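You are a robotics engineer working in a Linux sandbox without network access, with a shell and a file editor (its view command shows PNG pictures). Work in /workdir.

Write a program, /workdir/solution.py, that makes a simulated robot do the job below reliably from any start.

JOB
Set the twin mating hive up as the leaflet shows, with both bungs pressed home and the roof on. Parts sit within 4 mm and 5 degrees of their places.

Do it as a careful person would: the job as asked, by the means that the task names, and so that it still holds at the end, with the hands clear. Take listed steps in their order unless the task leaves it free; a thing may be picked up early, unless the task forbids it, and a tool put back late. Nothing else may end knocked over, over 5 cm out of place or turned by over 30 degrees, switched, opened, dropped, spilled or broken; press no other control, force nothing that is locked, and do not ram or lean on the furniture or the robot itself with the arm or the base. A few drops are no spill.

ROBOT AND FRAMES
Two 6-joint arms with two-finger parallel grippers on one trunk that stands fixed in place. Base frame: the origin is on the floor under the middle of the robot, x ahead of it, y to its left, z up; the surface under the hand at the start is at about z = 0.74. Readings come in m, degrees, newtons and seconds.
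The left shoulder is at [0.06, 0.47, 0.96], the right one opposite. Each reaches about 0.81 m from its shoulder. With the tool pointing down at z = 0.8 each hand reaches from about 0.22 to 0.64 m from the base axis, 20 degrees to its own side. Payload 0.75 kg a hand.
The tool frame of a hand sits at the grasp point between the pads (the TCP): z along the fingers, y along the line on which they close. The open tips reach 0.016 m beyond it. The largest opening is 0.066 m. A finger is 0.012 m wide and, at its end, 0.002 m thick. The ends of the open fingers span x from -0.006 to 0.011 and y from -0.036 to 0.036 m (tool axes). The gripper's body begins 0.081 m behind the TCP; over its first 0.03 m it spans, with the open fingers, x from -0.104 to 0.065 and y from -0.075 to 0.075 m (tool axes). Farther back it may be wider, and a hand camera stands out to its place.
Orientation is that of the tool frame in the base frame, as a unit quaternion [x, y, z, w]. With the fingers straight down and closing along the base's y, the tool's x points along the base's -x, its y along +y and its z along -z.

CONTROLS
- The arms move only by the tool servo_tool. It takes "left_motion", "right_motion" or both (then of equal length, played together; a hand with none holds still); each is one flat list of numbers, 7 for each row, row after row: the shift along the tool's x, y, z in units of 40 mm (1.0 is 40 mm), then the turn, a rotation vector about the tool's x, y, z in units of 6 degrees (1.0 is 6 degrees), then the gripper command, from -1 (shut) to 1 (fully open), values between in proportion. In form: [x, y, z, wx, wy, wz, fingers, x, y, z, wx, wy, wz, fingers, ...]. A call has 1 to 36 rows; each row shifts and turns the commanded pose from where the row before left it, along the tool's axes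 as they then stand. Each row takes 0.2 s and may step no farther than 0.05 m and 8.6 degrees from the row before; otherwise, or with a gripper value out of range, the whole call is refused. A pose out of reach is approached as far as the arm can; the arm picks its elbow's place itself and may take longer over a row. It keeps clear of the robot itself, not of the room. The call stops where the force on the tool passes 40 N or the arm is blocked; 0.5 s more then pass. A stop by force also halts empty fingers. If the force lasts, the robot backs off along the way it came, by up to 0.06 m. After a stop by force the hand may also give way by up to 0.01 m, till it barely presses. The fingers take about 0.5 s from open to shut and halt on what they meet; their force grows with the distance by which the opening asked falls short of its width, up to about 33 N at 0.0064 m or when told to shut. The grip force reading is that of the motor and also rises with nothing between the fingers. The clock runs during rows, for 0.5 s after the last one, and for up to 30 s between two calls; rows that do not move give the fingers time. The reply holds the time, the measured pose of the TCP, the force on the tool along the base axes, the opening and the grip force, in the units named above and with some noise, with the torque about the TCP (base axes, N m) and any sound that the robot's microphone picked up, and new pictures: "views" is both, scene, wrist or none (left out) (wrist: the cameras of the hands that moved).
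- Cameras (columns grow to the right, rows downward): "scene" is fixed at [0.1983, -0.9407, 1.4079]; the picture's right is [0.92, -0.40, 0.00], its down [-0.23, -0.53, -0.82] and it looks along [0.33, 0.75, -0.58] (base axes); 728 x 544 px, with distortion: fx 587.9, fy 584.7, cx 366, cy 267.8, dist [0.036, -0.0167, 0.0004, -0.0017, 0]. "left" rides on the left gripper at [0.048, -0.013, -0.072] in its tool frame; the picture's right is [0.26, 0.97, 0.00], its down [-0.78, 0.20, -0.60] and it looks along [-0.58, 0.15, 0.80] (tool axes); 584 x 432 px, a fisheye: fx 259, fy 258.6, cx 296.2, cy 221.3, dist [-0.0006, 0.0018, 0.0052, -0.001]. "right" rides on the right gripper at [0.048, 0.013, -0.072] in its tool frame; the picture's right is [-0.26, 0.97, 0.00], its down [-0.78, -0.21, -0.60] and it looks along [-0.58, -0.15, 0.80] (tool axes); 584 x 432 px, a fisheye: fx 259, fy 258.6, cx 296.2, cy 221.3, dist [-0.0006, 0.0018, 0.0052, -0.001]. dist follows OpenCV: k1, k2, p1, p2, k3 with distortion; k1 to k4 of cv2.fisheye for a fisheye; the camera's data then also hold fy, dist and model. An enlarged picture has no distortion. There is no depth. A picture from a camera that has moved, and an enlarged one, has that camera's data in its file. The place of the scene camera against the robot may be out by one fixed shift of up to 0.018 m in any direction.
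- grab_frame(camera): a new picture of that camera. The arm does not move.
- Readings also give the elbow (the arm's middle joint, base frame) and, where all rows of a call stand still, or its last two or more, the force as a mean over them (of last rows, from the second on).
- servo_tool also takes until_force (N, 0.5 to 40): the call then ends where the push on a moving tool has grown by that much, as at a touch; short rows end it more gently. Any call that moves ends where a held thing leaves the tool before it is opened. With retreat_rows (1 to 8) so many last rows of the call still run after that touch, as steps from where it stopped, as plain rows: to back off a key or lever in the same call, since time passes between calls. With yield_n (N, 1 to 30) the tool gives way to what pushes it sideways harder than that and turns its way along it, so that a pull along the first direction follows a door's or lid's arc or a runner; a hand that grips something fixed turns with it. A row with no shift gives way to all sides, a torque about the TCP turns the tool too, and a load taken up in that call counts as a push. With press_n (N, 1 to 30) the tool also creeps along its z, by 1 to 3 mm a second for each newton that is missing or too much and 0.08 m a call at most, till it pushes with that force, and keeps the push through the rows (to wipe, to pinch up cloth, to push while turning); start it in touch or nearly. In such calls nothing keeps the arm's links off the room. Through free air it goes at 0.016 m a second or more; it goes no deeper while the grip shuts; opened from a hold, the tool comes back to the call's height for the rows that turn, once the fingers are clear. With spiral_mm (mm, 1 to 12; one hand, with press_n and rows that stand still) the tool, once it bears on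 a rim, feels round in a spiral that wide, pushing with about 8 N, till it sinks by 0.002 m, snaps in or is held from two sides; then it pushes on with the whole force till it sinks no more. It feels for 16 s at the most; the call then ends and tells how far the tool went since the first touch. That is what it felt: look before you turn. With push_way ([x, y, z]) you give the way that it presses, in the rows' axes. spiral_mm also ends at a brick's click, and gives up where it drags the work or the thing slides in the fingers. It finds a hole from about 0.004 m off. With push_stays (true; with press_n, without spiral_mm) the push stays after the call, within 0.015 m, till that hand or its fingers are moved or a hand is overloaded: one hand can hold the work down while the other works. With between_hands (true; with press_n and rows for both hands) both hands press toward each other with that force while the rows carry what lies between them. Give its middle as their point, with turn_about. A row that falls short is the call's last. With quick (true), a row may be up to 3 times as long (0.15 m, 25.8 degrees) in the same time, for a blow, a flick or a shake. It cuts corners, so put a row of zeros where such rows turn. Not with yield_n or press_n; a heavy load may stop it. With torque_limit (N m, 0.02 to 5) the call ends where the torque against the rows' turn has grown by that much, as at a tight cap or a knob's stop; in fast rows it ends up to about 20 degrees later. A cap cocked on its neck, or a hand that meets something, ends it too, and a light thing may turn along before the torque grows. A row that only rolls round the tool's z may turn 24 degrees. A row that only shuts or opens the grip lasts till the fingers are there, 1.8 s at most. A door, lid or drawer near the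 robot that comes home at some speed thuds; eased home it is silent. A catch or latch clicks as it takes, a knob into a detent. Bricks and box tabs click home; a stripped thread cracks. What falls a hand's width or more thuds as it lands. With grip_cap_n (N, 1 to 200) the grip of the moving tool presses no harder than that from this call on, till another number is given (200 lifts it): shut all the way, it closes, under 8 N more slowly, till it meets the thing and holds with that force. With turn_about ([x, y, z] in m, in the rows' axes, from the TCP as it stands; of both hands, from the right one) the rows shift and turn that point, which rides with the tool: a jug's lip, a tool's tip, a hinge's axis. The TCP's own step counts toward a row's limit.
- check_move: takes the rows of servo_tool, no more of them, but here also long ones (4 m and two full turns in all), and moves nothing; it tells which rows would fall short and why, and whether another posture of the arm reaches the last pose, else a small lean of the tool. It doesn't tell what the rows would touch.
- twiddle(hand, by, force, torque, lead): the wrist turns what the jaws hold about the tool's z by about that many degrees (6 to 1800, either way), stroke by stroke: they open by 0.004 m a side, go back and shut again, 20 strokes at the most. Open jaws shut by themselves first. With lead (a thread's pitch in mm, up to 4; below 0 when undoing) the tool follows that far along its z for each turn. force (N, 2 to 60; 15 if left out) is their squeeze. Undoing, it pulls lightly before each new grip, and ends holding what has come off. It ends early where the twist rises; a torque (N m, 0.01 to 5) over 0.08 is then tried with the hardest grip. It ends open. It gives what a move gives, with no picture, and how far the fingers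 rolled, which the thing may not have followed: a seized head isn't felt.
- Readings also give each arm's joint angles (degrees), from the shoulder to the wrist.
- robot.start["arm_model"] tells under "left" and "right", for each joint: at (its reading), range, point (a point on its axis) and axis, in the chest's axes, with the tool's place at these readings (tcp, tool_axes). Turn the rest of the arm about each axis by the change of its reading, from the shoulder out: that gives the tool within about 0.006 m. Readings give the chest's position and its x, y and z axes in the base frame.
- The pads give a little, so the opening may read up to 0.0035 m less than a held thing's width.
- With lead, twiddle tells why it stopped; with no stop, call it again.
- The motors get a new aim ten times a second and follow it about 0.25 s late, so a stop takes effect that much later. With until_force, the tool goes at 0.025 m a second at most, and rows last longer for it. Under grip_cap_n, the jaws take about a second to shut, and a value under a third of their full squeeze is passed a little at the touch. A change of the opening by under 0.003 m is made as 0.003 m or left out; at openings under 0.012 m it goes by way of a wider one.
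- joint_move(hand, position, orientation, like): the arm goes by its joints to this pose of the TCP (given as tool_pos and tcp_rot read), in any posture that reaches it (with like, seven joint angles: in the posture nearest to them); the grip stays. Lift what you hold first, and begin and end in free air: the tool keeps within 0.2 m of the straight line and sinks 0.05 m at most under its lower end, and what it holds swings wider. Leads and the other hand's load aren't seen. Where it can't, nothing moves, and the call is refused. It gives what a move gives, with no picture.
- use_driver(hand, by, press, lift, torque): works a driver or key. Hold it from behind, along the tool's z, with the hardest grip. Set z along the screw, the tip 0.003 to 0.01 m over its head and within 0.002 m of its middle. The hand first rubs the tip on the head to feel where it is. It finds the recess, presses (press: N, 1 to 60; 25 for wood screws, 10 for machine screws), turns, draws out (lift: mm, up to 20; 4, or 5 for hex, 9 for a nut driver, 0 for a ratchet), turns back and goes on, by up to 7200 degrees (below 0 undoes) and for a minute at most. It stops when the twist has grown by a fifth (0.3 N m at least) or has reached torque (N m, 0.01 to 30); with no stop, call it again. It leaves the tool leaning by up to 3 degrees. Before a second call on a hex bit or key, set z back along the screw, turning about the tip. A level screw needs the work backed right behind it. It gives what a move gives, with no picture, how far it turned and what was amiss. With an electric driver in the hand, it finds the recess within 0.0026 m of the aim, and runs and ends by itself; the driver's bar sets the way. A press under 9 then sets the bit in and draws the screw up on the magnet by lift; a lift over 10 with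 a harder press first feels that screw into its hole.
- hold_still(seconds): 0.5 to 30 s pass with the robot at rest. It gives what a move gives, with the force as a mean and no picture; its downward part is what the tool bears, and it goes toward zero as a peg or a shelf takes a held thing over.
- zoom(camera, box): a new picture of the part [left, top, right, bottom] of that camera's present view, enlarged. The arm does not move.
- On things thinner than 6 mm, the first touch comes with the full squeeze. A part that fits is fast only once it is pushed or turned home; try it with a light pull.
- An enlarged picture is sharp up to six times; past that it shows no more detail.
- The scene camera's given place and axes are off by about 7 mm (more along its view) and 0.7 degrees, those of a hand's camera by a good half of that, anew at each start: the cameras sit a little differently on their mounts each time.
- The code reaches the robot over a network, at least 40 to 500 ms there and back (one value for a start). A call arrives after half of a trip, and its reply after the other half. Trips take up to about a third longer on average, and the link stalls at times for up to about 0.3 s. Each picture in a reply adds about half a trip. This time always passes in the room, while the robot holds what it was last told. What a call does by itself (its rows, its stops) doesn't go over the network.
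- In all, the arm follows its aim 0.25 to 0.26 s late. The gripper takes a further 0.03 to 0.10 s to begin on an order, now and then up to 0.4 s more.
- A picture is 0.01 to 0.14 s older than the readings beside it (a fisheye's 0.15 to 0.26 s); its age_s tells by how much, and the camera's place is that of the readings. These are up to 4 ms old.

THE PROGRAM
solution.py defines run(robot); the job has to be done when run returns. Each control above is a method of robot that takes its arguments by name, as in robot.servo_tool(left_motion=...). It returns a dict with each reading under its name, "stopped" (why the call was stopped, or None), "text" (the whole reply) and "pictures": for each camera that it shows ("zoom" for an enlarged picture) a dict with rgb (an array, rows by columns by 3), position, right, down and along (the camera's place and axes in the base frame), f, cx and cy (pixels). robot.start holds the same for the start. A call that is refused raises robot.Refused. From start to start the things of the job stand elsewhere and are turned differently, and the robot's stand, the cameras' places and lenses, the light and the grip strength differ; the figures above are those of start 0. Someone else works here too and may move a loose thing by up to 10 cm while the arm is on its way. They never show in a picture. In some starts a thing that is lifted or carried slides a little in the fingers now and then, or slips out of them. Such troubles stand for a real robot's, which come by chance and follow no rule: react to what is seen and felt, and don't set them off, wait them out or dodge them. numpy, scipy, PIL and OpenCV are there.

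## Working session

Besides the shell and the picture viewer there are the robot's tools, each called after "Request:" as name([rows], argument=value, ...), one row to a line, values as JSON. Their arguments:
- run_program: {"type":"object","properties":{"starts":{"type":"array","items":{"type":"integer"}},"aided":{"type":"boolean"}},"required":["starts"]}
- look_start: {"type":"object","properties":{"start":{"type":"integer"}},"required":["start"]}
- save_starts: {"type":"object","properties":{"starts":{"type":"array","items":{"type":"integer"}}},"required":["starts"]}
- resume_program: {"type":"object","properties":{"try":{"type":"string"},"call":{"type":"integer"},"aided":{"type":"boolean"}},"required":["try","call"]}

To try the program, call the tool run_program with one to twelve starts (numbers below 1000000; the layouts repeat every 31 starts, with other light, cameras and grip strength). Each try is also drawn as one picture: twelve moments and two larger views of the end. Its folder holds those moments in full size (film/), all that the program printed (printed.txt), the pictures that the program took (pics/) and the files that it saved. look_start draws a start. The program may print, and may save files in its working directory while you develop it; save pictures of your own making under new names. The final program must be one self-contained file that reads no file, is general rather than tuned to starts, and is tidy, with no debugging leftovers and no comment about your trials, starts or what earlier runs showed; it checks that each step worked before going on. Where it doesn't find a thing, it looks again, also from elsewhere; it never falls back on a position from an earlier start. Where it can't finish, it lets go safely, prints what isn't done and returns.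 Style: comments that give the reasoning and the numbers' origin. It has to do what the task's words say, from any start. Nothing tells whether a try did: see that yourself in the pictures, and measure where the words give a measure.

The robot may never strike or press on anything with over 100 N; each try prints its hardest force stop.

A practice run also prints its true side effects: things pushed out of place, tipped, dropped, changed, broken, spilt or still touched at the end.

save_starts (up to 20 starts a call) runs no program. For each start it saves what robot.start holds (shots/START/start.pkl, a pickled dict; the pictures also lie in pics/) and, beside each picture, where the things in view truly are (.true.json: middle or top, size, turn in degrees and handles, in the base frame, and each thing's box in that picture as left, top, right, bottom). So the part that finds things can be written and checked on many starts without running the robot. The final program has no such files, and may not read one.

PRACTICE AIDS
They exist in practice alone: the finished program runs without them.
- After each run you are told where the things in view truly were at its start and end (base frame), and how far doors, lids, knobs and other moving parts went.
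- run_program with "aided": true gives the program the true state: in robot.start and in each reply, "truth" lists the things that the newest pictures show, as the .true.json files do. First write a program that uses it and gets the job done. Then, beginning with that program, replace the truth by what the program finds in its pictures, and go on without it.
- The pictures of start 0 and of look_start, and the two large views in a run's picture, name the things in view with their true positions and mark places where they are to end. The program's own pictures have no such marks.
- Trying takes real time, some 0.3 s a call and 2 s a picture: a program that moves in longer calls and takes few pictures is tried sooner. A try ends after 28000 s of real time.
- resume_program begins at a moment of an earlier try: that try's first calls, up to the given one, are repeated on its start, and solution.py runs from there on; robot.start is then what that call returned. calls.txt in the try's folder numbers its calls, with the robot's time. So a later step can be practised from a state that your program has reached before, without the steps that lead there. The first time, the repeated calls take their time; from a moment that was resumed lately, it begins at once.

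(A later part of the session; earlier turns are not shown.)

Request:
run_program(starts=[20,21,22,23,24,25])

```text
start 20: the program ran to its end; ended at 1380 s after 688 calls; force stops 0; side effects: none; picture: runs/033_start20/film.png
truly, at the start (base frame, m): twin mating hive middle [0.613, 0.045, 0.797], turned -93.0 degrees; divider middle [0.405, 0.402, 0.8], turned 0.0 degrees; mini frame middle [0.58, 0.407, 0.799], turned 0.0 degrees; mini frame middle [0.58, 0.359, 0.799], turned 0.0 degrees; mini frame middle [0.58, 0.311, 0.799], turned 0.0 degrees; mini frame middle [0.58, 0.263, 0.799], turned 0.0 degrees; mini feeder middle [0.511, 0.499, 0.78], turned -53.0 degrees; queen guard slide middle [0.314, -0.224, 0.744], turned 3.0 degrees; inner cover middle [0.383, 0.174, 0.752], turned -13.0 degrees; mini feeder middle [0.367, 0.322, 0.78], turned -24.0 degrees; queen guard slide middle [0.481, -0.122, 0.744], turned -47.0 degrees; inner cover middle [0.363, -0.005, 0.752], turned 1.0 degrees; mating hive roof middle [0.581, -0.351, 0.775], turned -12.0 degrees; cork bung middle [0.675, -0.162, 0.749], turned 92.0 degrees; cork bung middle [0.571, -0.189, 0.749], turned -93.0 degrees
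truly, at the end (base frame, m): twin mating hive middle [0.431, 0.069, 0.797], turned -174.0 degrees; divider middle [0.433, 0.059, 0.802], turned 96.0 degrees; mini frame middle [0.409, 0.057, 0.804], turned 96.0 degrees; mini frame middle [0.456, 0.062, 0.804], turned -84.0 degrees; mini frame middle [0.491, 0.065, 0.804], turned -84.0 degrees; mini frame middle [0.373, 0.053, 0.804], turned -84.0 degrees; mini feeder middle [0.527, 0.071, 0.809], turned -83.0 degrees; queen guard slide middle [0.482, 0.15, 0.777], turned -174.0 degrees; inner cover middle [0.494, 0.067, 0.862], turned 6.0 degrees; mini feeder middle [0.337, 0.048, 0.809], turned 96.0 degrees; queen guard slide middle [0.364, 0.137, 0.777], turned -174.0 degrees; inner cover middle [0.372, 0.052, 0.862], turned 6.0 degrees; mating hive roof middle [0.432, 0.06, 0.875], turned 7.0 degrees; comb section middle [0.369, 1.072, 0.794], turned -89.0 degrees

start 21: the program ran to its end; ended at 1484 s after 672 calls; force stops 0; side effects: none; picture: runs/033_start21/film.png
truly, at the start (base frame, m): twin mating hive middle [0.613, 0.06, 0.797], turned -81.0 degrees; divider middle [0.405, 0.402, 0.8], turned 0.0 degrees; mini frame middle [0.58, 0.407, 0.799], turned 0.0 degrees; mini frame middle [0.58, 0.359, 0.799], turned 0.0 degrees; mini frame middle [0.58, 0.311, 0.799], turned 0.0 degrees; mini frame middle [0.58, 0.263, 0.799], turned 0.0 degrees; mini feeder middle [0.364, 0.263, 0.78], turned 7.0 degrees; queen guard slide middle [0.366, -0.142, 0.775], turned -4.0 degrees; inner cover middle [0.398, 0.144, 0.752], turned 8.0 degrees; mini feeder middle [0.409, 0.341, 0.78], turned -9.0 degrees; queen guard slide middle [0.681, -0.199, 0.744], turned -153.0 degrees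; inner cover middle [0.373, -0.035, 0.752], turned 0.0 degrees; mating hive roof middle [0.495, -0.363, 0.775], turned -170.0 degrees; cork bung middle [0.491, -0.196, 0.749], turned 13.0 degrees; cork bung middle [0.558, -0.181, 0.749], turned -96.0 degrees
truly, at the end (base frame, m): twin mating hive middle [0.398, 0.064, 0.797], turned -95.0 degrees; divider middle [0.409, 0.064, 0.802], turned -5.0 degrees; mini frame middle [0.41, 0.088, 0.804], turned -5.0 degrees; mini frame middle [0.405, 0.04, 0.804], turned -5.0 degrees; mini frame middle [0.414, 0.122, 0.804], turned -4.0 degrees; mini frame middle [0.404, 0.004, 0.804], turned -5.0 degrees; mini feeder middle [0.4, -0.032, 0.809], turned -5.0 degrees; queen guard slide middle [0.319, 0.011, 0.777], turned -95.0 degrees; inner cover middle [0.403, 0.003, 0.862], turned 85.0 degrees; mini feeder middle [0.416, 0.159, 0.809], turned -5.0 degrees; queen guard slide middle [0.329, 0.131, 0.777], turned -95.0 degrees; inner cover middle [0.413, 0.126, 0.862], turned -95.0 degrees; mating hive roof middle [0.407, 0.063, 0.875], turned 85.0 degrees; cork bung middle [0.403, 0.003, 0.865], turned 68.0 degrees; cork bung middle [0.413, 0.126, 0.865], turned -37.0 degrees
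truly, parts that move: brown honey box left front ear turns from 90 (shut) to 0 (open) degrees: -0 at the start, -0 to -0 on the way, -0 at the end

start 22: the program ran to its end; ended at 1524 s after 718 calls; force stops 0; side effects: none; picture: runs/033_start22/film.png
truly, at the start (base frame, m): twin mating hive middle [0.588, -0.06, 0.797], turned -104.0 degrees; divider middle [0.405, 0.302, 0.8], turned 0.0 degrees; mini frame middle [0.58, 0.307, 0.799], turned 0.0 degrees; mini frame middle [0.58, 0.259, 0.799], turned 0.0 degrees; mini frame middle [0.58, 0.211, 0.799], turned 0.0 degrees; mini frame middle [0.58, 0.163, 0.799], turned 0.0 degrees; mini feeder middle [0.386, 0.206, 0.78], turned 121.0 degrees; queen guard slide middle [0.338, -0.336, 0.744], turned -159.0 degrees; inner cover middle [0.382, 0.042, 0.752], turned 0.0 degrees; mini feeder middle [0.559, 0.401, 0.78], turned -17.0 degrees; queen guard slide middle [0.38, -0.216, 0.753], turned -7.0 degrees; inner cover middle [0.359, -0.128, 0.752], turned -105.0 degrees; mating hive roof middle [0.491, -0.478, 0.775], turned 85.0 degrees; cork bung middle [0.506, -0.282, 0.749], turned -59.0 degrees; cork bung middle [0.695, -0.312, 0.749], turned 25.0 degrees
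truly, at the end (base frame, m): twin mating hive middle [0.408, -0.02, 0.797], turned -106.0 degrees; divider middle [0.418, -0.023, 0.802], turned 164.0 degrees; mini frame middle [0.41, -0.045, 0.804], turned -16.0 degrees; mini frame middle [0.424, 0.0, 0.804], turned -16.0 degrees; mini frame middle [0.4, -0.079, 0.804], turned -16.0 degrees; mini frame middle [0.434, 0.034, 0.804], turned -16.0 degrees; mini feeder middle [0.444, 0.069, 0.809], turned 164.0 degrees; queen guard slide middle [0.32, -0.057, 0.777], turned -106.0 degrees; inner cover middle [0.436, 0.037, 0.862], turned -106.0 degrees; mini feeder middle [0.391, -0.116, 0.809], turned 164.0 degrees; queen guard slide middle [0.353, 0.058, 0.777], turned -106.0 degrees; inner cover middle [0.401, -0.083, 0.862], turned -106.0 degrees; mating hive roof middle [0.416, -0.022, 0.875], turned 74.0 degrees; cork bung middle [0.401, -0.083, 0.865], turned -51.0 degrees; comb section middle [0.369, 0.972, 0.794], turned -89.0 degrees; comb section middle [0.451, 0.972, 0.794], turned -90.0 degrees

start 23: the program ran to its end; ended at 1293 s after 620 calls; force stops 0; side effects: none; picture: runs/033_start23/film.png
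truly, at the start (base frame, m): twin mating hive middle [0.521, -0.01, 0.797], turned 93.0 degrees; divider middle [0.355, 0.352, 0.8], turned 0.0 degrees; mini frame middle [0.53, 0.357, 0.799], turned 0.0 degrees; mini frame middle [0.53, 0.309, 0.799], turned 0.0 degrees; mini frame middle [0.53, 0.261, 0.799], turned 0.0 degrees; mini frame middle [0.53, 0.213, 0.799], turned 0.0 degrees; mini feeder middle [0.368, 0.271, 0.78], turned -145.0 degrees; queen guard slide middle [0.247, -0.226, 0.744], turned 57.0 degrees; inner cover middle [0.315, 0.108, 0.752], turned 12.0 degrees; mini feeder middle [0.429, 0.47, 0.78], turned 0.0 degrees; queen guard slide middle [0.514, -0.314, 0.744], turned 157.0 degrees; inner cover middle [0.342, -0.072, 0.752], turned -2.0 degrees; mating hive roof middle [0.57, -0.434, 0.775], turned -3.0 degrees; cork bung middle [0.45, -0.271, 0.749], turned 144.0 degrees; cork bung middle [0.518, -0.211, 0.749], turned -121.0 degrees
truly, at the end (base frame, m): twin mating hive middle [0.405, 0.007, 0.797], turned -164.0 degrees; divider middle [0.408, -0.002, 0.802], turned 106.0 degrees; mini frame middle [0.431, 0.004, 0.804], turned 106.0 degrees; mini frame middle [0.385, -0.01, 0.804], turned -74.0 degrees; mini frame middle [0.351, -0.019, 0.804], turned -74.0 degrees; mini frame middle [0.464, 0.013, 0.804], turned -74.0 degrees; mini feeder middle [0.5, 0.025, 0.809], turned 106.0 degrees; queen guard slide middle [0.327, 0.062, 0.777], turned -164.0 degrees; inner cover middle [0.468, 0.014, 0.862], turned -164.0 degrees; mini feeder middle [0.316, -0.029, 0.809], turned -74.0 degrees; queen guard slide middle [0.442, 0.095, 0.777], turned -164.0 degrees; inner cover middle [0.348, -0.019, 0.862], turned -164.0 degrees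; mating hive roof middle [0.408, -0.003, 0.875], turned 16.0 degrees; cork bung middle [0.468, 0.014, 0.865], turned -150.0 degrees; comb section middle [0.319, 1.022, 0.794], turned -89.0 degrees; comb section middle [0.401, 1.022, 0.794], turned -90.0 degrees

start 24: the program ran to its end; ended at 1652 s after 665 calls; force stops 0; side effects: none; picture: runs/033_start24/film.png
truly, at the start (base frame, m): twin mating hive middle [0.5, -0.056, 0.797], turned -87.0 degrees; divider middle [0.355, 0.302, 0.8], turned 0.0 degrees; mini frame middle [0.53, 0.307, 0.799], turned 0.0 degrees; mini frame middle [0.53, 0.259, 0.799], turned 0.0 degrees; mini frame middle [0.53, 0.211, 0.799], turned 0.0 degrees; mini frame middle [0.53, 0.163, 0.799], turned 0.0 degrees; mini feeder middle [0.513, 0.415, 0.78], turned 176.0 degrees; queen guard slide middle [0.398, -0.337, 0.744], turned -168.0 degrees; inner cover middle [0.332, 0.042, 0.752], turned 0.0 degrees; mini feeder middle [0.337, 0.205, 0.78], turned 131.0 degrees; queen guard slide middle [0.298, -0.298, 0.747], turned -110.0 degrees; inner cover middle [0.331, -0.135, 0.752], turned -1.0 degrees; mating hive roof middle [0.568, -0.417, 0.775], turned 94.0 degrees; cork bung middle [0.366, -0.441, 0.749], turned -118.0 degrees; cork bung middle [0.636, -0.111, 0.749], turned -158.0 degrees
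truly, at the end (base frame, m): twin mating hive middle [0.397, 0.008, 0.797], turned -180.0 degrees; divider middle [0.398, -0.002, 0.802], turned 90.0 degrees; mini frame middle [0.421, -0.001, 0.804], turned -90.0 degrees; mini frame middle [0.373, -0.002, 0.804], turned -90.0 degrees; mini frame middle [0.457, -0.002, 0.804], turned -90.0 degrees; mini frame middle [0.339, -0.002, 0.804], turned -90.0 degrees; mini feeder middle [0.493, -0.001, 0.809], turned -90.0 degrees; queen guard slide middle [0.337, 0.082, 0.777], turned -180.0 degrees; inner cover middle [0.336, -0.002, 0.862], turned 0.0 degrees; mini feeder middle [0.302, -0.001, 0.809], turned -90.0 degrees; queen guard slide middle [0.457, 0.083, 0.777], turned -180.0 degrees; inner cover middle [0.461, -0.001, 0.862], turned -180.0 degrees; mating hive roof middle [0.397, 0.0, 0.875], turned 0.0 degrees; comb section middle [0.319, 0.972, 0.794], turned -89.0 degrees; comb section middle [0.401, 0.972, 0.794], turned -90.0 degrees; comb section middle [0.483, 0.972, 0.794], turned -88.0 degrees

start 25: the program ran to its end; ended at 1744 s after 711 calls; force stops 0; side effects: none; picture: runs/033_start25/film.png
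truly, at the start (base frame, m): twin mating hive middle [0.502, -0.024, 0.797], turned -91.0 degrees; divider middle [0.355, 0.352, 0.8], turned 0.0 degrees; mini frame middle [0.53, 0.357, 0.799], turned 0.0 degrees; mini frame middle [0.53, 0.309, 0.799], turned 0.0 degrees; mini frame middle [0.53, 0.261, 0.799], turned 0.0 degrees; mini frame middle [0.53, 0.213, 0.799], turned 0.0 degrees; mini feeder middle [0.399, 0.411, 0.78], turned -173.0 degrees; queen guard slide middle [0.526, -0.261, 0.744], turned -121.0 degrees; inner cover middle [0.325, 0.105, 0.752], turned -6.0 degrees; mini feeder middle [0.373, 0.271, 0.78], turned -27.0 degrees; queen guard slide middle [0.25, -0.268, 0.744], turned 104.0 degrees; inner cover middle [0.318, -0.073, 0.752], turned 0.0 degrees; mating hive roof middle [0.483, -0.415, 0.775], turned 12.0 degrees; cork bung middle [0.607, -0.231, 0.749], turned 139.0 degrees
truly, at the end (base frame, m): twin mating hive middle [0.395, 0.024, 0.797], turned 13.0 degrees; divider middle [0.394, 0.034, 0.802], turned 103.0 degrees; mini frame middle [0.416, 0.04, 0.804], turned 103.0 degrees; mini frame middle [0.369, 0.029, 0.804], turned -78.0 degrees; mini frame middle [0.335, 0.02, 0.804], turned -77.0 degrees; mini frame middle [0.45, 0.047, 0.804], turned -77.0 degrees; mini feeder middle [0.487, 0.055, 0.809], turned -77.0 degrees; queen guard slide middle [0.47, -0.035, 0.777], turned 13.0 degrees; inner cover middle [0.332, 0.021, 0.862], turned -167.0 degrees; mini feeder middle [0.299, 0.014, 0.809], turned -77.0 degrees; queen guard slide middle [0.353, -0.061, 0.777], turned 13.0 degrees; inner cover middle [0.454, 0.047, 0.862], turned 13.0 degrees; mating hive roof middle [0.392, 0.034, 0.875], turned -168.0 degrees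; comb section middle [0.319, 1.022, 0.794], turned -89.0 degrees; comb section middle [0.401, 1.022, 0.794], turned -90.0 degrees
truly, parts that move: brown honey box left front ear turns from 90 (shut) to 0 (open) degrees: -0 at the start, -0 to -0 on the way, -0 at the end; brown honey box left side turns from 90 (shut) to 0 (open) degrees: 0 at the start, 0 to 0 on the way, 0 at the end
```

```bash
cd /workdir && for s in 20 21 22 23 24 25; do dev/hl 033_start$s | cut -c1-1400; cat runs/033_start$s/printed.txt | head -3; done
```

```text
033_start20 ?feeder1 ?slide1 ?slide2 ?bung1 #50L:cover2 putdown #70L:cover1 putdown #93R:hive haul [#132 hive does not follow hand] #140L:hive [#145 hive has moved] #150L:hive [#153 hive has moved] #158L:hive haul #181L:divider set ~ OK. #213L:feeder2 set OK. #238L:feeder1 set ~ OK. #280L:frame1 set ~ OK. #316L:frame2 set OK. #348L:frame4 set OK. #375L:frame3 set ~ OK. #406R:slide1 pass #418L:slide1 set ~ ~ OK. #456R:slide2 pass #467L:slide2 set OK. #500L:cover2 set OK. #527L:cover1 set OK. #555R:bung1 set ~ OK. touch <snap> OK. #605R:bung2 set ~ OK. touch <snap> OK. #654R:roof set ~ OK. END real 2362 cpu 182 MEM 360.832
033_start22 ?cover2 ?slide1 ?slide2 #49L:cover2 putdown #71R:cover1 putdown seek ?slide2 ?slide2 ?slide2 ?slide2 #121R:hive haul #156L:divider set ~ OK. #195L:feeder1 set ~ ~ ~ OK. #232L:feeder2 pass #249R:feeder2 set OK. #284L:frame1 set OK. #310L:frame2 set OK. #344L:frame3 set OK. #373L:frame4 set OK. #403R:slide2 pass #417L:slide2 set OK. #454R:slide1 pass #465L:slide1 set ~ OK. #519L:cover2 set OK. #546R:cover1 set OK. #575R:bung2 set OK. touch <snap> OK. #627R:bung1 set OK. touch <snap> OK. #687R:roof set OK. END real 2600 cpu 215 MEM 356.792
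033_start23 ?slide1 ?slide2 ?bung2 #47R:cover1 putdown #70L:cover2 putdown #92R:hive haul #132L:divider set ~ OK. #174L:feeder2 set OK. #203L:feeder1 set OK. #229L:frame1 set OK. #257L:frame2 set ~ ~ OK. #288L:frame3 set OK. #314L:frame4 set [#332 L arm cannot reach that far] set ~ OK. #357R:slide1 pass #368L:slide1 set OK. #400R:slide2 pass #412L:slide2 set OK. #447R:cover1 set ~ OK. #473L:cover2 set ~ OK. #500R:bung2 set OK. touch <snap> OK. #543R:bung1 set ~ OK. touch <snap> OK. #589R:roof set OK. END real 2240 cpu 168 MEM 364.688
033_start24 ?slide1 ?slide2 ?bung1 ?bung2 #50R:cover1 putdown #71L:cover2 putdown #91R:hive haul #129L:divider set OK. #163L:feeder1 set ~ OK. #195L:feeder2 set OK. #227L:frame1 set ~ OK. #256L:frame2 set OK. #282L:frame3 set OK. #313L:frame4 set OK. #348R:slide1 pass #359L:slide1 set ~ OK. #393R:slide2 pass #405L:slide2 set ~ ~ ~ ~ ~ OK. #483R:cover1 set OK. #510L:cover2 set OK. #535R:bung1 set ~ ~ OK. touch <snap> OK. #582R:bung2 set ~ OK. touch <snap> OK. #631R:roof set OK. END real 2778 cpu 170 MEM 357.568
033_start25 seek ?slide1 ?slide2 ?bung1 ?bung2 #71L:cover2 putdown #93L:cover1 putdown #113L:hive haul #150L:divider set ~ OK. #182L:feeder1 [#191 L arm row 7 (L): held thing L tool; commanded] seek ?feeder1 #208L:feeder2 set OK. #235L:feeder1 set OK. #264L:frame4 set OK. #291L:frame3 set OK. #321L:frame2 set OK. #349L:frame1 set OK. #387R:slide2 pass #401L:slide2 pass #418R:slide2 set OK. #459R:slide1 pass #470L:slide1 pass #488R:slide1 set OK. #525L:cover1 set ~ OK. #550L:cover2 set OK. #577R:bung1 set ~ ~ OK. touch <snap> OK. #632R:bung2 set OK. touch <snap> OK. #681R:roof set ~ OK. END real 2902 cpu 187 MEM 364.268Traceback (most recent call last):
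  File "/workdir/dev/hl", line 11, in <module>
    elif w[0]=='CONFIRM':out.append('?'+w[2]+(w[3] if w[3].isdigit() else ''))
                                                      ~^^^
IndexError: list index out of range
```

```bash
cd /workdir && sed -i "s/(w\[3\] if w\[3\].isdigit() else '')/(w[3] if w[3:] and w[3].isdigit() else '')/" dev/hl && dev/hl 033_start21 | cut -c1-1400; ls runs/033_start20 runs/033_start20/film | head -50; dev/seg 033_start20 93 182 | grep -v "CHECKPOINT\|find" | cut -c1-150 | head -120
```

```text
033_start21 ?slide1 ?slide2 #43L:cover1 putdown #63L:cover2 putdown #83L:hive [#87 hive is not where it was] seek #96L:hive haul #123L:divider [#131 L arm row 8 (L): held thing L tool; commanded] seek ?divider #145L:divider set OK. #176L:feeder1 set OK. #205L:feeder2 set ~ ~ OK. #239L:frame4 set OK. #269L:frame3 set OK. #297L:frame1 set OK. #330L:frame2 set ~ OK. #359R:slide2 set OK. drawout touch ~ ?slide1 #414R:slide1 putdown #436R:slide1 pass #447L:slide1 set OK. #488L:cover1 set OK. #516L:cover2 set OK. #546R:bung1 set ~ OK. touch <snap> OK. #590R:bung2 set OK. touch <snap> OK. #639R:roof set ~ OK. END real 2507 cpu 209 MEM 359.012
runs/033_start20:
calls.pkl
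calls.txt
cp
film
film.png
log.txt
pics
printed.txt
solution.py
views.pkl

runs/033_start20/film:
00_0s.png
01_38s.png
02_87s.png
03_158s.png
04_239s.png
05_336s.png
06_417s.png
07_586s.png
08_818s.png
09_1010s.png
10_1180s.png
11_1380s.png
  travel #93 left miss(-0.9 1.2 11.3) 0.2 q(72 -20 108 0 60 3) F(1 4 2) w27.9
REACH #93 right hive pinch(55 -66 92) w12 tilt37
  travel #95 right miss(-2.4 1.9 8.5) 0.5 q(31 54 43 38 64 -67) F(-4 -2 2) w38.0
   track #96 right frame 1 True s0.80/1.14 n127 s0.79/1.15 n126 d (1.4 0.5 -0.5) (0.1 0.1 -0.2)
   track #96 right hive True s0.85/1.43 n450 d (0.1 -2.0 -0.6) (-0.2 0.1 -0.3)
    glide #97 miss(0.5 -2.6 0.1) 0.3 F(-7 -4 0)
   track #98 right hive True s0.84/1.57 n450 s0.84/1.59 n450 d (-0.1 -1.5 -0.1) (-0.1 -0.0 0.5)
    glide #99 miss(-0.4 1.3 -0.6) 0.1 F(-8 -5 0)
    glide #100 miss(-1.1 -0.4 0.7) 0.3 F(-8 -6 1)
 GRIP #101 hive q(33 64 33 37 64 -65) F(-9 -7 2) w11.8
HAUL right 15
    glide #102 miss(2.3 1.2 2.6) 1.9 F(12 6 -2)
   track #103 right hive True s0.78/1.23 n450 s0.79/1.25 n450 d (-1.0 -4.3 -1.4) (-1.3 -0.4 2.2)
    glide #104 miss(-1.2 3.2 1.3) 0.3 F(7 4 0)
    glide #105 miss(-1.2 1.1 1.4) 0.6 F(5 5 -2)
   track #106 right hive True s0.79/1.18 n450 s0.78/1.15 n450 d (-1.0 -1.9 -1.2) (-0.7 -0.1 1.0)
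    glide #107 miss(2.8 -0.9 1.5) 0.5 F(7 6 -1)
    glide #108 miss(2.4 -2.9 1.2) 0.7 F(6 5 -2)
   track #109 right hive True s0.81/1.26 n450 s0.81/1.27 n450 d (-0.1 -0.6 -0.2) (-0.2 -0.0 0.2)
    glide #110 miss(3.1 -4.7 1.1) 1.6 F(-7 -10 5)
    glide #111 miss(4.7 -1.7 2.0) 0.3 F(-5 -11 5)
   track #112 right hive True s0.79/1.28 n450 s0.80/1.29 n450 d (1.2 -0.2 -0.8) (-0.5 -0.2 -0.7)
    glide #113 miss(5.6 -3.9 1.9) 2.1 F(9 9 2)
    glide #114 miss(5.2 -4.4 1.2) 2.0 F(7 4 2)
   track #115 right hive True s0.79/1.26 n450 s0.80/1.28 n450 d (2.2 2.9 0.7) (0.6 0.0 -2.1)
    glide #116 miss(2.0 -3.2 1.4) 1.1 F(9 7 2)
    glide #117 miss(2.1 0.2 2.6) 0.4 F(9 7 4)
   track #118 right hive True s0.78/1.15 n450 s0.78/1.12 n450 d (1.3 0.4 -0.3) (-0.3 -0.2 -0.9)
    glide #119 miss(0.7 6.7 4.0) 2.6 F(5 -1 9)
    glide #120 miss(-3.2 7.8 4.1) 3.6 F(4 -1 8)
   track #121 right hive True s0.82/1.32 n450 s0.85/1.51 n450 d (-2.6 -7.0 -1.1) (-1.6 -0.3 4.3)
    glide #122 miss(-9.1 6.7 3.4) 1.9 F(-1 -6 12)
   track #123 right hive True s0.83/1.59 n450 s0.86/1.67 n450 d (-3.7 -3.8 -1.0) (-1.0 0.2 1.9)
    glide #124 miss(-8.6 6.8 1.6) 0.4 F(-4 -8 14)
   track #125 right hive True s0.84/1.57 n450 s0.83/1.57 n450 d (-0.9 -0.5 -0.5) (-0.3 -0.1 0.5)
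    glide #126 miss(1.4 3.0 1.3) 1.0 F(-2 -3 15)
    glide #127 miss(10.7 -8.0 1.0) 3.0 F(7 11 8)
   track #128 right hive True s0.82/1.33 n450 s0.82/1.35 n450 d (2.8 2.5 0.4) (0.5 -0.5 -1.7)
    glide #129 miss(8.7 -9.8 1.3) 3.0 F(7 10 8)
   track #130 right hive True s0.82/1.44 n450 s0.85/1.50 n450 d (1.8 2.1 0.3) (0.3 -0.1 -1.6)
    glide #131 miss(8.5 -9.9 1.2) 3.1 F(8 3 12)
   track #132 right hive True s0.80/1.36 n450 s0.79/1.33 n450 d (1.7 2.0 0.6) (0.4 0.1 -1.5)
TROUBLE #132 the hive does not follow the hand
 LETGO #133 q(68 52 56 -37 62 77) F(7 3 10) w12.3
    glide #135 miss(2.9 -4.9 -14.2) 1.3 F(6 10 2)
    glide #136 miss(0.1 -1.7 -3.0) 0.3 F(2 8 -2)
   track #137 scene roof True s0.94/2.32 n288 d (0.0 -0.0 -0.0) (0.0 0.0 -0.0)
   track #137 scene hive True s0.71/0.74 n450 s0.71/0.71 n450 d (3.7 -3.0 0.1) (-0.0 0.0 1.3)
   track #137 scene frame 1 True s0.94/2.30 n108 d (-0.0 -0.0 -0.0) (-0.0 0.0 0.0)
   track #137 scene frame 2 True s0.92/1.99 n119 d (-0.0 -0.0 0.0) (-0.0 0.0 0.0)
   track #137 scene frame 3 True s0.90/1.97 n126 d (-0.0 -0.0 -0.0) (-0.0 0.0 -0.0)
   track #137 scene frame 4 True s0.88/1.90 n167 d (-0.0 -0.1 -0.0) (-0.0 0.0 -0.0)
   track #137 scene cover 1 True s0.80/0.99 n373 s0.80/0.99 n373 d (-0.1 -0.1 0.1) (0.0 -0.0 0.0)
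   track #137 scene cover 2 True s0.91/1.40 n312 d (0.0 -0.0 0.0) (0.0 0.0 0.0)
   track #137 scene feeder 1 True s0.83/1.45 n282 s0.83/1.47 n281 d (-0.0 0.0 -0.1) (0.0 -0.0 -0.0)
   track #137 scene feeder 2 True s0.78/1.18 n227 s0.78/1.18 n224 d (1.0 0.4 -0.1) (0.0 0.0 -1.3)
   track #137 scene divider True s0.86/1.70 n122 d (0.0 -0.0 0.0) (0.0 0.0 0.0)
   track #137 scene bung 2 True s0.74/0.90 n38 s0.71/0.85 n38 d (-0.1 -0.0 -0.1) (-0.0 0.0 0.1)
SITE 3 from (444.2 -2.6 740.0)(-171.0 0.0 0.0) to (444.2 27.4 740.0)(-171.0 0.0 0.0) {}
   nudge right (0 0 24)
    glide #138 miss(0.9 -1.5 -1.2) 0.6 F(1 1 -3)
  travel #140 right miss(-4.3 2.2 6.8) 0.5 q(-45 -20 109 3 62 -1) F(3 -3 2) w28.3
REACH #140 left hive pinch(20 -66 92) w12 tilt38
  travel #143 left miss(-1.7 3.0 3.2) 0.2 q(-67 32 87 46 58 82) F(-3 5 2) w38.0
   track #144 left hive False s0.12/-1.70 n450 s0.41/-0.35 n450 s0.42/-0.29 n450
   track #145 scene hive True s0.08/-1.95 n450 s0.40/-0.55 n450 s0.54/0.04 n450 d (-19.5 6.1 0.2) (0.0 -0.0 0.0)
TROUBLE #145 the hive has moved
    glide #148 miss(0.4 0.5 -1.5) 0.5 F(0 -1 -4)
    glide #149 miss(1.5 -0.3 -1.2) 0.1 F(0 -1 -3)
   track #150 scene roof True s0.94/2.36 n284 d (0.0 -0.0 -0.0) (0.0 0.0 -0.0)
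   track #150 scene hive None s0.33/-0.85 n450 s0.34/-0.81 n450 s0.34/-0.82 n450
   track #150 scene frame 1 True s0.94/2.32 n107 d (-0.0 -0.0 -0.0) (-0.0 0.0 0.0)
   track #150 scene frame 2 True s0.90/1.97 n119 d (-0.0 0.0 0.0) (-0.0 -0.0 0.0)
   track #150 scene frame 3 True s0.90/1.99 n126 d (-0.0 -0.0 -0.0) (-0.0 0.0 -0.0)
   track #150 scene frame 4 True s0.88/1.90 n167 d (-0.0 -0.0 -0.0) (-0.0 0.0 -0.0)
   track #150 scene cover 1 True s0.81/0.99 n373 s0.81/1.00 n373 d (-0.0 -0.1 0.0) (0.0 -0.0 0.0)
   track #150 scene cover 2 True s0.90/1.44 n311 d (0.0 -0.0 0.0) (0.0 0.0 0.0)
   track #150 scene feeder 1 True s0.84/1.49 n282 s0.84/1.52 n281 d (-0.0 0.0 -0.0) (0.0 -0.0 -0.0)
   track #150 scene feeder 2 True s0.78/1.17 n226 s0.78/1.18 n224 d (0.3 -0.0 -0.0) (0.0 0.0 -0.1)
   track #150 scene divider True s0.88/1.67 n122 d (-0.0 0.0 0.0) (-0.0 0.0 0.0)
SITE 11 from (464.6 -5.4 740.0)(-171.0 0.0 0.0) to (404.6 84.6 740.0)(-96.0 0.0 0.0) {}
REACH #150 left hive pinch(-20 -66 92) w12 tilt22
  travel #152 left miss(-2.0 1.1 9.1) 0.2 q(-55 38 68 25 64 109) F(-4 5 1) w38.0
   track #153 left hive True s0.49/0.05 n450 s0.49/0.05 n450 s0.83/1.63 n450 d (-42.4 0.1 0.6) (0.0 0.0 0.0)
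TROUBLE #153 the hive has moved
    glide #156 miss(1.4 0.8 -1.9) 0.4 F(1 -2 -3)
    glide #157 miss(1.5 0.2 -2.4) 0.2 F(0 -1 -2)
   track #158 scene roof True s0.92/2.13 n201 d (0.0 -0.0 -0.0) (0.0 -0.0 -0.0)
   track #158 scene hive True s0.70/0.78 n450 s0.71/0.80 n450 d (0.2 -0.8 0.0) (0.0 0.0 0.0)
   track #158 scene frame 1 True s0.93/2.32 n107 d (-0.0 -0.0 -0.0) (-0.0 0.0 0.0)
   track #158 scene frame 2 True s0.92/2.08 n119 d (0.0 0.0 0.0) (-0.0 -0.0 0.0)
   track #158 scene frame 3 True s0.90/1.98 n126 d (0.0 -0.0 -0.0) (-0.0 0.0 -0.0)
   track #158 scene frame 4 True s0.87/1.87 n167 d (-0.0 -0.0 -0.0) (-0.0 0.0 -0.0)
   track #158 scene cover 1 True s0.81/1.01 n373 s0.82/1.01 n373 d (-0.0 -0.0 0.0) (0.0 -0.0 0.0)
   track #158 scene cover 2 True s0.91/1.43 n311 d (0.0 -0.0 0.0) (0.0 0.0 0.0)
   track #158 scene feeder 1 True s0.83/1.48 n282 s0.83/1.51 n281 d (-0.0 0.0 -0.0) (0.0 -0.0 -0.0)
   track #158 scene feeder 2 True s0.77/1.19 n224 s0.76/1.18 n224 d (0.1 -0.0 -0.0) (0.0 0.0 -0.0)
   track #158 scene divider True s0.87/1.68 n122 d (-0.0 -0.0 0.0) (-0.0 0.0 0.0)
   track #158 scene slide 1 True s0.76/1.81 n51 s0.79/1.96 n48 d (0.0 0.0 0.0) (0.0 0.0 -0.1)
SITE 5 from (506.2 1.9 740.0)(-170.9 0.0 0.0) to (446.2 31.9 740.0)(-170.9 0.0 0.0) {}
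REACH #158 left hive pinch(20 -66 92) w12 tilt37
  travel #160 left miss(0.9 -3.4 12.0) 0.6 q(-60 36 78 44 57 91) F(0 -1 2) w38.0
   track #161 left hive True s0.77/1.41 n450 s0.77/1.41 n450 d (0.0 0.5 0.2) (0.1 0.1 -0.1)
    glide #162 miss(-2.7 1.8 -4.3) 0.7 F(-3 3 0)
   track #163 left hive True s0.79/1.41 n450 s0.79/1.41 n450 d (0.2 -0.2 -0.3) (-0.1 0.0 0.1)
    glide #164 miss(0.8 0.3 -1.4) 0.3 F(0 -1 -2)
    glide #165 miss(0.2 -0.3 2.9) 0.7 F(-4 5 0)
    glide #166 miss(1.1 0.3 1.0) 0.6 F(-3 4 1)
 GRIP #167 hive q(-57 42 77 47 52 89) F(-4 6 3) w11.8
HAUL left 4
    glide #168 miss(6.1 3.1 0.5) 0.4 F(7 -6 -2)
   track #169 left hive True s0.83/1.36 n450 s0.80/1.24 n450 d (-1.3 -0.3 -0.5) (-0.2 0.1 0.2)
    glide #170 miss(6.4 3.1 0.2) 1.2 F(7 -5 -3)
    glide #171 miss(-5.7 -3.9 0.0) 0.3 F(6 -6 -4)
   track #172 left hive True s0.80/1.34 n450 s0.81/1.35 n450 d (-0.4 -0.1 0.0) (-0.0 0.2 0.3)
    glide #173 miss(-4.6 -3.1 0.0) 0.8 F(4 -8 -4)
   track #174 left hive True s0.81/1.30 n450 s0.80/1.23 n450 d (0.0 -0.0 -0.1) (-0.0 -0.0 -0.1)
 hauled (441.5 28.8 739.9)(-171.7 0.1 0.0)
    glide #175 miss(-0.1 0.1 0.0) 0.1 F(3 -6 -2)
 LETGO #175 q(-62 33 95 52 47 78) F(3 -6 -2) w11.8
```

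View /workdir/runs/033_start20/film.png

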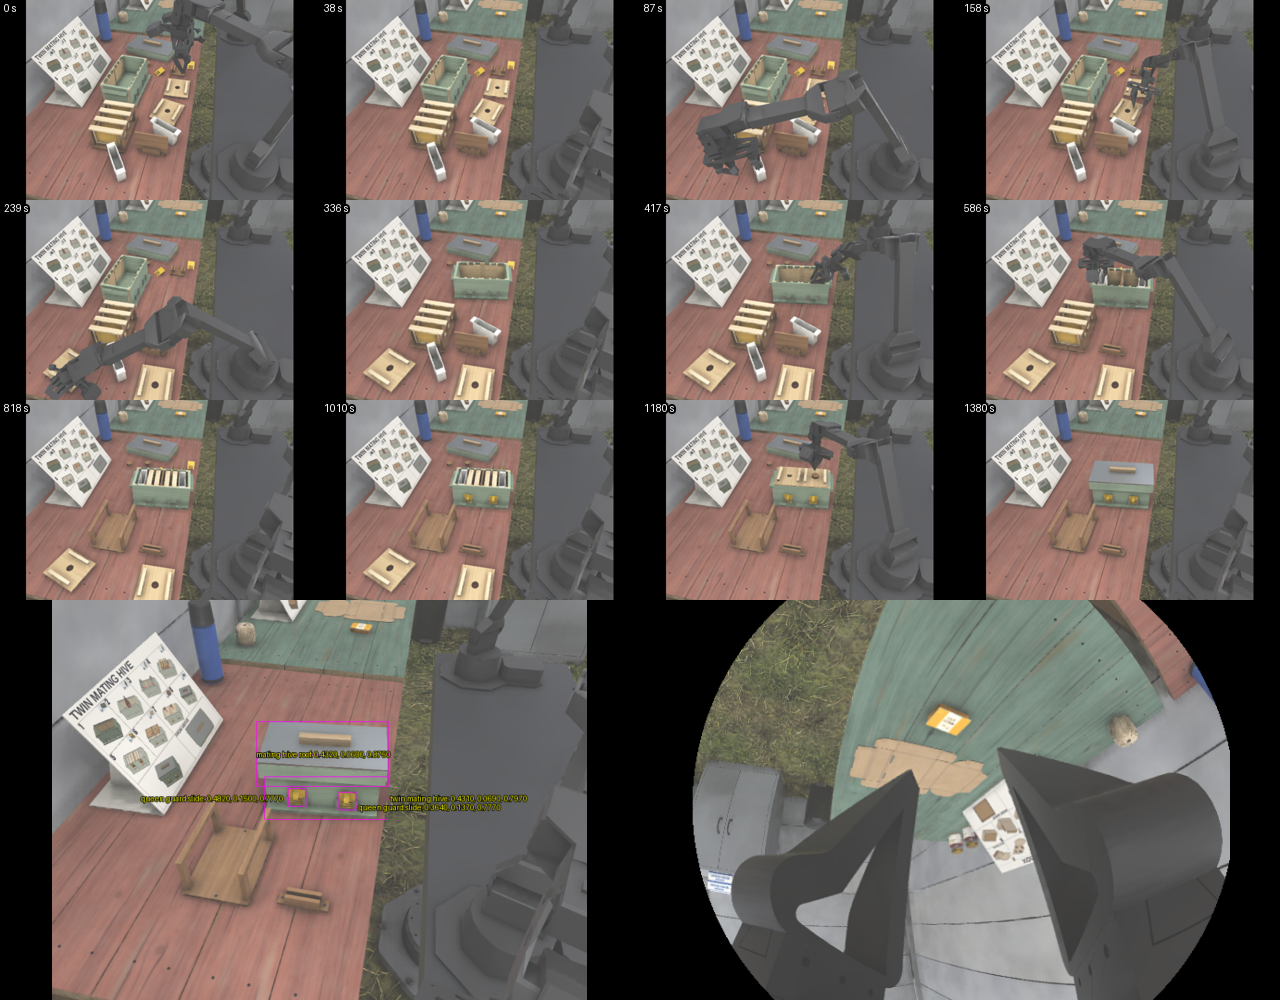

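```bash
cd /workdir && dev/seg 033_start24 414 482 | grep -v "CHECKPOINT\|find\|track" | cut -c1-130 | sed 's/ TRUE *$//' | head -90
```

```text
    glide #414 miss(-3.2 0.0 -2.5) 0.4 F(5 6 -1)
    glide #415 miss(-1.4 1.4 -1.5) 0.1 F(4 4 -0)
  travel #417 right miss(-0.3 0.9 7.2) 0.3 q(-68 -46 134 -1 64 3) F(2 -2 2) w56.0
SET left slide 2 (-60 -72 10) t=1085
  travel #418 left miss(8.4 11.1 16.7) 0.5 q(-34 34 80 -23 56 -120) F(1 -1 0) w10.9
  watch #419 slide 2 off(-8.6 -15.6 57.7)(5.3 0.0 0.3) sd(0.5
    glide #420 miss(1.0 1.1 -1.2) 0.2 F(0 0 2)
    glide #421 miss(0.2 0.4 -1.3) 0.1 F(-1 0 2)
  watch #423 slide 2 off(-0.0 -3.1 37.0)(8.4 -0.7 -0.3) sd(0.
    glide #424 miss(-2.6 0.0 -1.9) 0.3 F(-5 4 -0)
    glide #425 miss(-0.5 1.1 -0.5) 0.8 F(-0 0 -3)
    glide #426 miss(1.9 -1.2 0.7) 0.6 F(7 -4 -2)
    glide #427 miss(-2.0 0.1 0.5) 0.5 F(-3 3 -2)
    glide #428 miss(-1.3 -0.3 0.3) 0.5 F(-3 2 1)
    glide #429 miss(2.5 -1.2 0.8) 0.7 F(5 -4 -2)
  watch #430 slide 2 off(-2.7 -3.9 41.5)(5.3 0.4 0.3) sd(0.6 
    glide #431 miss(1.2 0.1 -1.4) 0.4 F(7 -5 -3)
    glide #432 miss(-1.0 -0.1 -0.4) 0.2 F(-2 2 -1)
    glide #433 miss(-0.4 0.8 0.1) 0.2 F(-2 3 1)
    glide #434 miss(-0.9 -0.0 0.5) 0.4 F(-4 3 0)
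    glide #435 miss(1.4 -1.4 0.5) 0.4 F(6 -4 -1)
    glide #436 miss(-0.4 0.2 -0.4) 0.4 F(6 -5 -0)
  watch #437 slide 2 off(0.9 -10.0 38.8)(-4.3 -1.4 0.8) sd(1.
    glide #438 miss(0.2 2.4 -0.5) 0.4 F(6 -3 -2)
    glide #439 miss(0.8 2.4 -0.3) 0.3 F(1 0 1)
    glide #440 miss(0.8 2.4 -0.5) 0.2 F(-5 5 1)
    glide #441 miss(0.9 1.9 0.2) 0.2 F(-4 6 2)
    glide #442 miss(1.2 1.7 -0.2) 0.6 F(-5 7 1)
    glide #443 miss(2.0 0.6 -0.2) 0.3 F(-5 7 1)
  watch #444 slide 2 off(-1.6 -6.8 38.3)(5.1 0.1 0.5) sd(1.2 
    glide #445 miss(2.2 3.3 -0.2) 0.2 F(-6 8 2)
    glide #446 miss(0.5 0.9 1.1) 0.3 F(-4 7 2)
    press(2,) swayTrue
      #447 moved(-0.3 -1.8 -5.0) F(-3 6 2) off(-0.3 0.5 23.0)(4.7 0.1 -0.2) sd(1.3
    glide #448 miss(0.7 -3.4 3.2) 1.2 F(-5 7 5)
    glide #449 miss(1.0 -4.2 6.7) 1.5 F(-3 7 8)
    glide #450 miss(0.8 -4.1 8.3) 1.3 F(-2 6 8)
    press(2,) swayTrue
      #451 moved(-0.6 0.3 -0.8) F(4 -1 4) off(0.1 3.5 14.9)(0.8 0.9 -0.5) sd(1.4 0
    press(2,) swayTrue
      #452 moved(-2.2 1.4 -0.3) F(4 -1 6) off(2.4 2.1 14.6)(0.9 0.6 -0.5) sd(1.4 0
  watch #454 slide 2 off(3.5 -4.4 15.6)(1.1 -2.1 0.4) sd(0.8 
    glide #455 miss(-10.2 4.2 -24.5) 3.3 F(7 -5 -7)
    glide #456 miss(-8.9 -1.4 -7.7) 1.2 F(3 -5 -10)
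    glide #457 miss(-3.3 -1.0 -1.9) 0.7 F(-0 -2 -12)
    glide #458 miss(7.9 3.9 3.8) 0.9 F(-1 0 -1)
    glide #459 miss(5.5 -3.1 13.8) 1.6 F(6 -3 -3)
    glide #460 miss(-1.9 -0.7 1.0) 0.6 F(-1 1 1)
  watch #462 slide 2 off(4.6 -2.3 41.6)(-0.9 3.0 1.8) sd(0.6 
    glide #463 miss(0.7 -1.9 1.1) 0.4 F(1 -1 2)
    glide #464 miss(-0.5 1.1 -2.2) 0.3 F(6 -4 -2)
    glide #465 miss(-1.4 1.3 -0.4) 0.4 F(-5 3 0)
    glide #466 miss(0.4 0.1 0.3) 0.0 F(-5 3 1)
  watch #467 slide 2 off(-0.5 -5.1 38.9)(5.0 0.1 0.0) sd(0.5 
    glide #468 miss(1.2 1.7 -0.2) 0.2 F(-6 5 -0)
    glide #469 miss(3.4 1.7 3.8) 0.4 F(-2 4 5)
    press(2,) swayTrue
      #470 moved(0.1 0.1 -0.1) F(3 0 4) off(-3.3 -2.1 30.6)(5.1 0.4 0.2) sd(0.6
    press(2,) swayTrue
      #471 moved(-5.0 -0.3 -10.6) F(2 3 3) off(1.7 -1.9 20.0)(4.9 0.4 0.2) sd(0.7 0
    glide #472 miss(-1.3 -0.5 -0.5) 0.3 F(-3 5 0)
    glide #473 miss(-1.0 -0.6 -0.0) 0.1 F(-2 4 3)
  watch #475 slide 2 off(0.4 0.4 2.5)(-0.3 -0.1 0.1) sd(0.5 0
 LETGO #475 q(-35 40 84 -34 45 -107) F(-2 4 3) w10.9
    glide #477 miss(-3.3 -4.6 -0.3) 0.8 F(6 -3 -3)
    glide #478 miss(-7.1 -9.0 -0.2) 0.4 F(5 -4 -2)
  (before check off(0.4 0.4 2.5)(-0.3 -0.1 0.1) sd(1.6 1
   vote #479 left slide 2 1 s0.78/1.29 n124 s0.82/1.44 n121 s0.82/1.46 n120
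   vote #480 scene slide 2 0 s0.93/2.23 n450 s0.00/-inf n0
 CHECK #480 slide 2 off(0.2 -0.3 -0.3)(1.1 0.1 0.2) sd(0.5 0.3 0.6)(0.2 0.4 0.3)
  travel #481 left miss(1.6 1.3 9.0) 0.3 q(46 -19 107 -3 62 -1) F(2 3 0) w27.8
AUDIT #482 ('feeder', 'frame') []
```

```bash
cd /workdir && dev/seg 033_start22 474 519 | grep -v "CHECKPOINT\|find\|track" | cut -c1-130 | sed 's/ TRUE *$//' | head -60; dev/seg 033_start23 322 345 | grep -v "CHECKPOINT\|find\|track" | cut -c1-130
```

```text
    glide #475 miss(-1.1 0.3 1.7) 0.2 F(2 4 -2)
    glide #476 miss(-0.1 1.4 2.1) 0.3 F(3 5 -2)
  travel #479 right miss(0.4 -0.7 8.6) 0.9 q(-91 -20 109 0 61 3) F(-1 -1 -0) w55.9
SET left slide 1 (60 -72 10) t=1043
  travel #481 left miss(-12.6 3.6 13.7) 0.2 q(-73 46 59 21 66 112) F(-2 7 0) w10.7
  watch #482 slide 1 off(0.2 -20.0 53.8)(0.6 -1.7 0.5) sd(0.9
    glide #483 miss(-1.4 -2.4 2.6) 0.5 F(-1 5 2)
    glide #484 miss(-0.7 -0.1 -1.5) 0.0 F(0 1 1)
  watch #486 slide 1 off(0.0 -3.9 43.2)(9.1 0.8 -0.2) sd(1.1 
    glide #487 miss(3.0 3.9 -2.4) 0.6 F(-2 6 0)
    glide #488 miss(-0.0 -2.4 0.2) 0.4 F(1 -3 1)
    glide #489 miss(-0.7 0.4 -0.8) 0.3 F(2 -8 1)
  watch #490 slide 1 off(0.0 -7.5 34.2)(0.7 -0.7 -0.0) sd(0.9
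    glide #491 miss(-1.0 0.6 -0.2) 0.3 F(3 -8 0)
    glide #492 miss(-1.0 -0.3 -0.0) 0.2 F(1 -8 0)
    glide #493 miss(-1.1 -0.8 -0.3) 0.2 F(-1 -0 0)
    glide #494 miss(-0.8 0.3 0.6) 0.2 F(2 -8 1)
    glide #495 miss(-0.8 0.1 0.1) 0.2 F(-3 1 2)
    glide #496 miss(-1.0 -0.0 -0.1) 0.2 F(-2 3 0)
  watch #497 slide 1 off(0.3 -5.6 39.8)(4.9 -0.2 -0.2) sd(0.6
    glide #498 miss(-5.0 -1.4 1.5) 0.2 F(-5 8 2)
    glide #499 miss(-4.7 -2.9 -0.1) 0.5 F(-4 1 4)
    glide #500 miss(-2.9 -3.3 2.7) 0.4 F(-7 8 2)
    glide #501 miss(-2.0 -2.7 4.4) 0.8 F(-6 3 4)
    glide #502 miss(-1.4 -3.3 5.8) 0.7 F(-6 5 6)
    glide #503 miss(-1.1 -3.6 6.8) 0.5 F(-7 8 7)
    glide #504 miss(-0.4 -3.4 5.9) 0.5 F(-6 5 8)
    glide #505 miss(0.4 -3.6 4.2) 0.6 F(-4 -2 4)
    glide #506 miss(0.5 -3.5 3.8) 0.6 F(-4 0 4)
    press(2,) swayTrue
      #507 moved(0.3 4.7 -5.1) F(-2 -5 7) off(-1.8 0.4 -1.8)(0.4 -0.3 -0.4) sd(1.0
  watch #509 slide 1 off(2.5 -1.0 3.1)(1.3 0.5 -0.1) sd(1.1 0
 LETGO #509 q(-72 53 56 22 63 113) F(-2 -5 7) w10.9
    glide #511 miss(-0.2 3.5 -17.1) 1.3 F(2 -10 -4)
    glide #512 miss(5.3 7.6 -20.2) 1.7 F(2 -11 -4)
  (before check off(2.5 -1.0 3.1)(1.3 0.5 -0.1) sd(1.8 1
   vote #513 left slide 1 1 s0.87/1.67 n134 s0.99/2.28 n137 s0.98/2.22 n141
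   vote #514 scene slide 1 1 s0.88/1.27 n80 s0.89/1.44 n82 s0.89/1.40 n81
 CHECK #514 slide 1 off(-1.3 -0.0 0.7)(0.3 -0.9 -0.8) sd(0.4 0.2 0.5)(0.2 0.4 0.2)
   nudge left (0 0 24)
    glide #515 miss(3.4 5.4 0.3) 1.0 F(0 -1 -3)
  travel #517 left miss(-2.4 0.3 1.0) 0.7 q(45 -21 110 1 61 -2) F(0 0 -3) w27.9
AUDIT #518 ('feeder', 'frame') []
REACH #519 left cover 2 pinch(46 0 18) w12 tilt30
    glide #322 miss(-1.7 -2.0 -2.0) 0.4 F(1 0 -3)
SET left frame 4 (-24 0 19) t=0
  travel #324 left miss(0.3 2.1 6.2) 0.8 q(-49 45 37 -3 97 20) F(-1 2 1) w20.7
  watch #325 frame 4 off(1.1 -6.3 119.1)(-4.6 -0.7 1.0) sd(0. TRUE
    glide #326 miss(2.4 -1.6 -0.6) 0.3 F(8 -8 1)
    glide #327 miss(6.0 1.8 20.6) 2.0 F(-5 8 18)
  watch #329 frame 4 off(0.6 -1.6 50.7)(31.9 -1.1 2.1) sd(0.3 TRUE
  watch #330 frame 4 off(-1.4 -1.0 51.1)(32.0 1.4 2.7) sd(0.4 TRUE
  watch #331 frame 4 off(-1.5 -1.1 51.2)(31.9 1.5 2.8) sd(0.3 TRUE
  watch #332 frame 4 off(-1.6 -1.1 51.2)(31.9 1.6 2.8) sd(0.3 TRUE
TROUBLE #332 the left arm cannot reach that far
   nudge left (0 0 40)
    glide #335 miss(0.7 -1.5 -3.2) 0.5 F(1 -0 -4)
SET left frame 4 (-24 0 19) t=713
  travel #338 left miss(-3.1 -0.5 10.2) 0.6 q(-49 41 46 -6 78 -155) F(-6 7 -2) w20.7
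  watch #339 frame 4 off(3.3 -0.7 117.0)(0.1 -0.1 -0.4) sd(0. TRUE
    glide #340 miss(2.4 1.2 1.1) 0.3 F(-6 7 -2)
    glide #341 miss(2.2 1.0 1.2) 0.2 F(-1 1 1)
    glide #342 miss(-0.4 0.4 -0.4) 0.3 F(-1 0 -3)
  watch #344 frame 4 off(-0.1 -0.8 22.8)(-0.1 0.2 -0.2) sd(0. TRUE
    glide #345 miss(0.5 -0.3 0.5) 0.4 F(-2 2 1)
```

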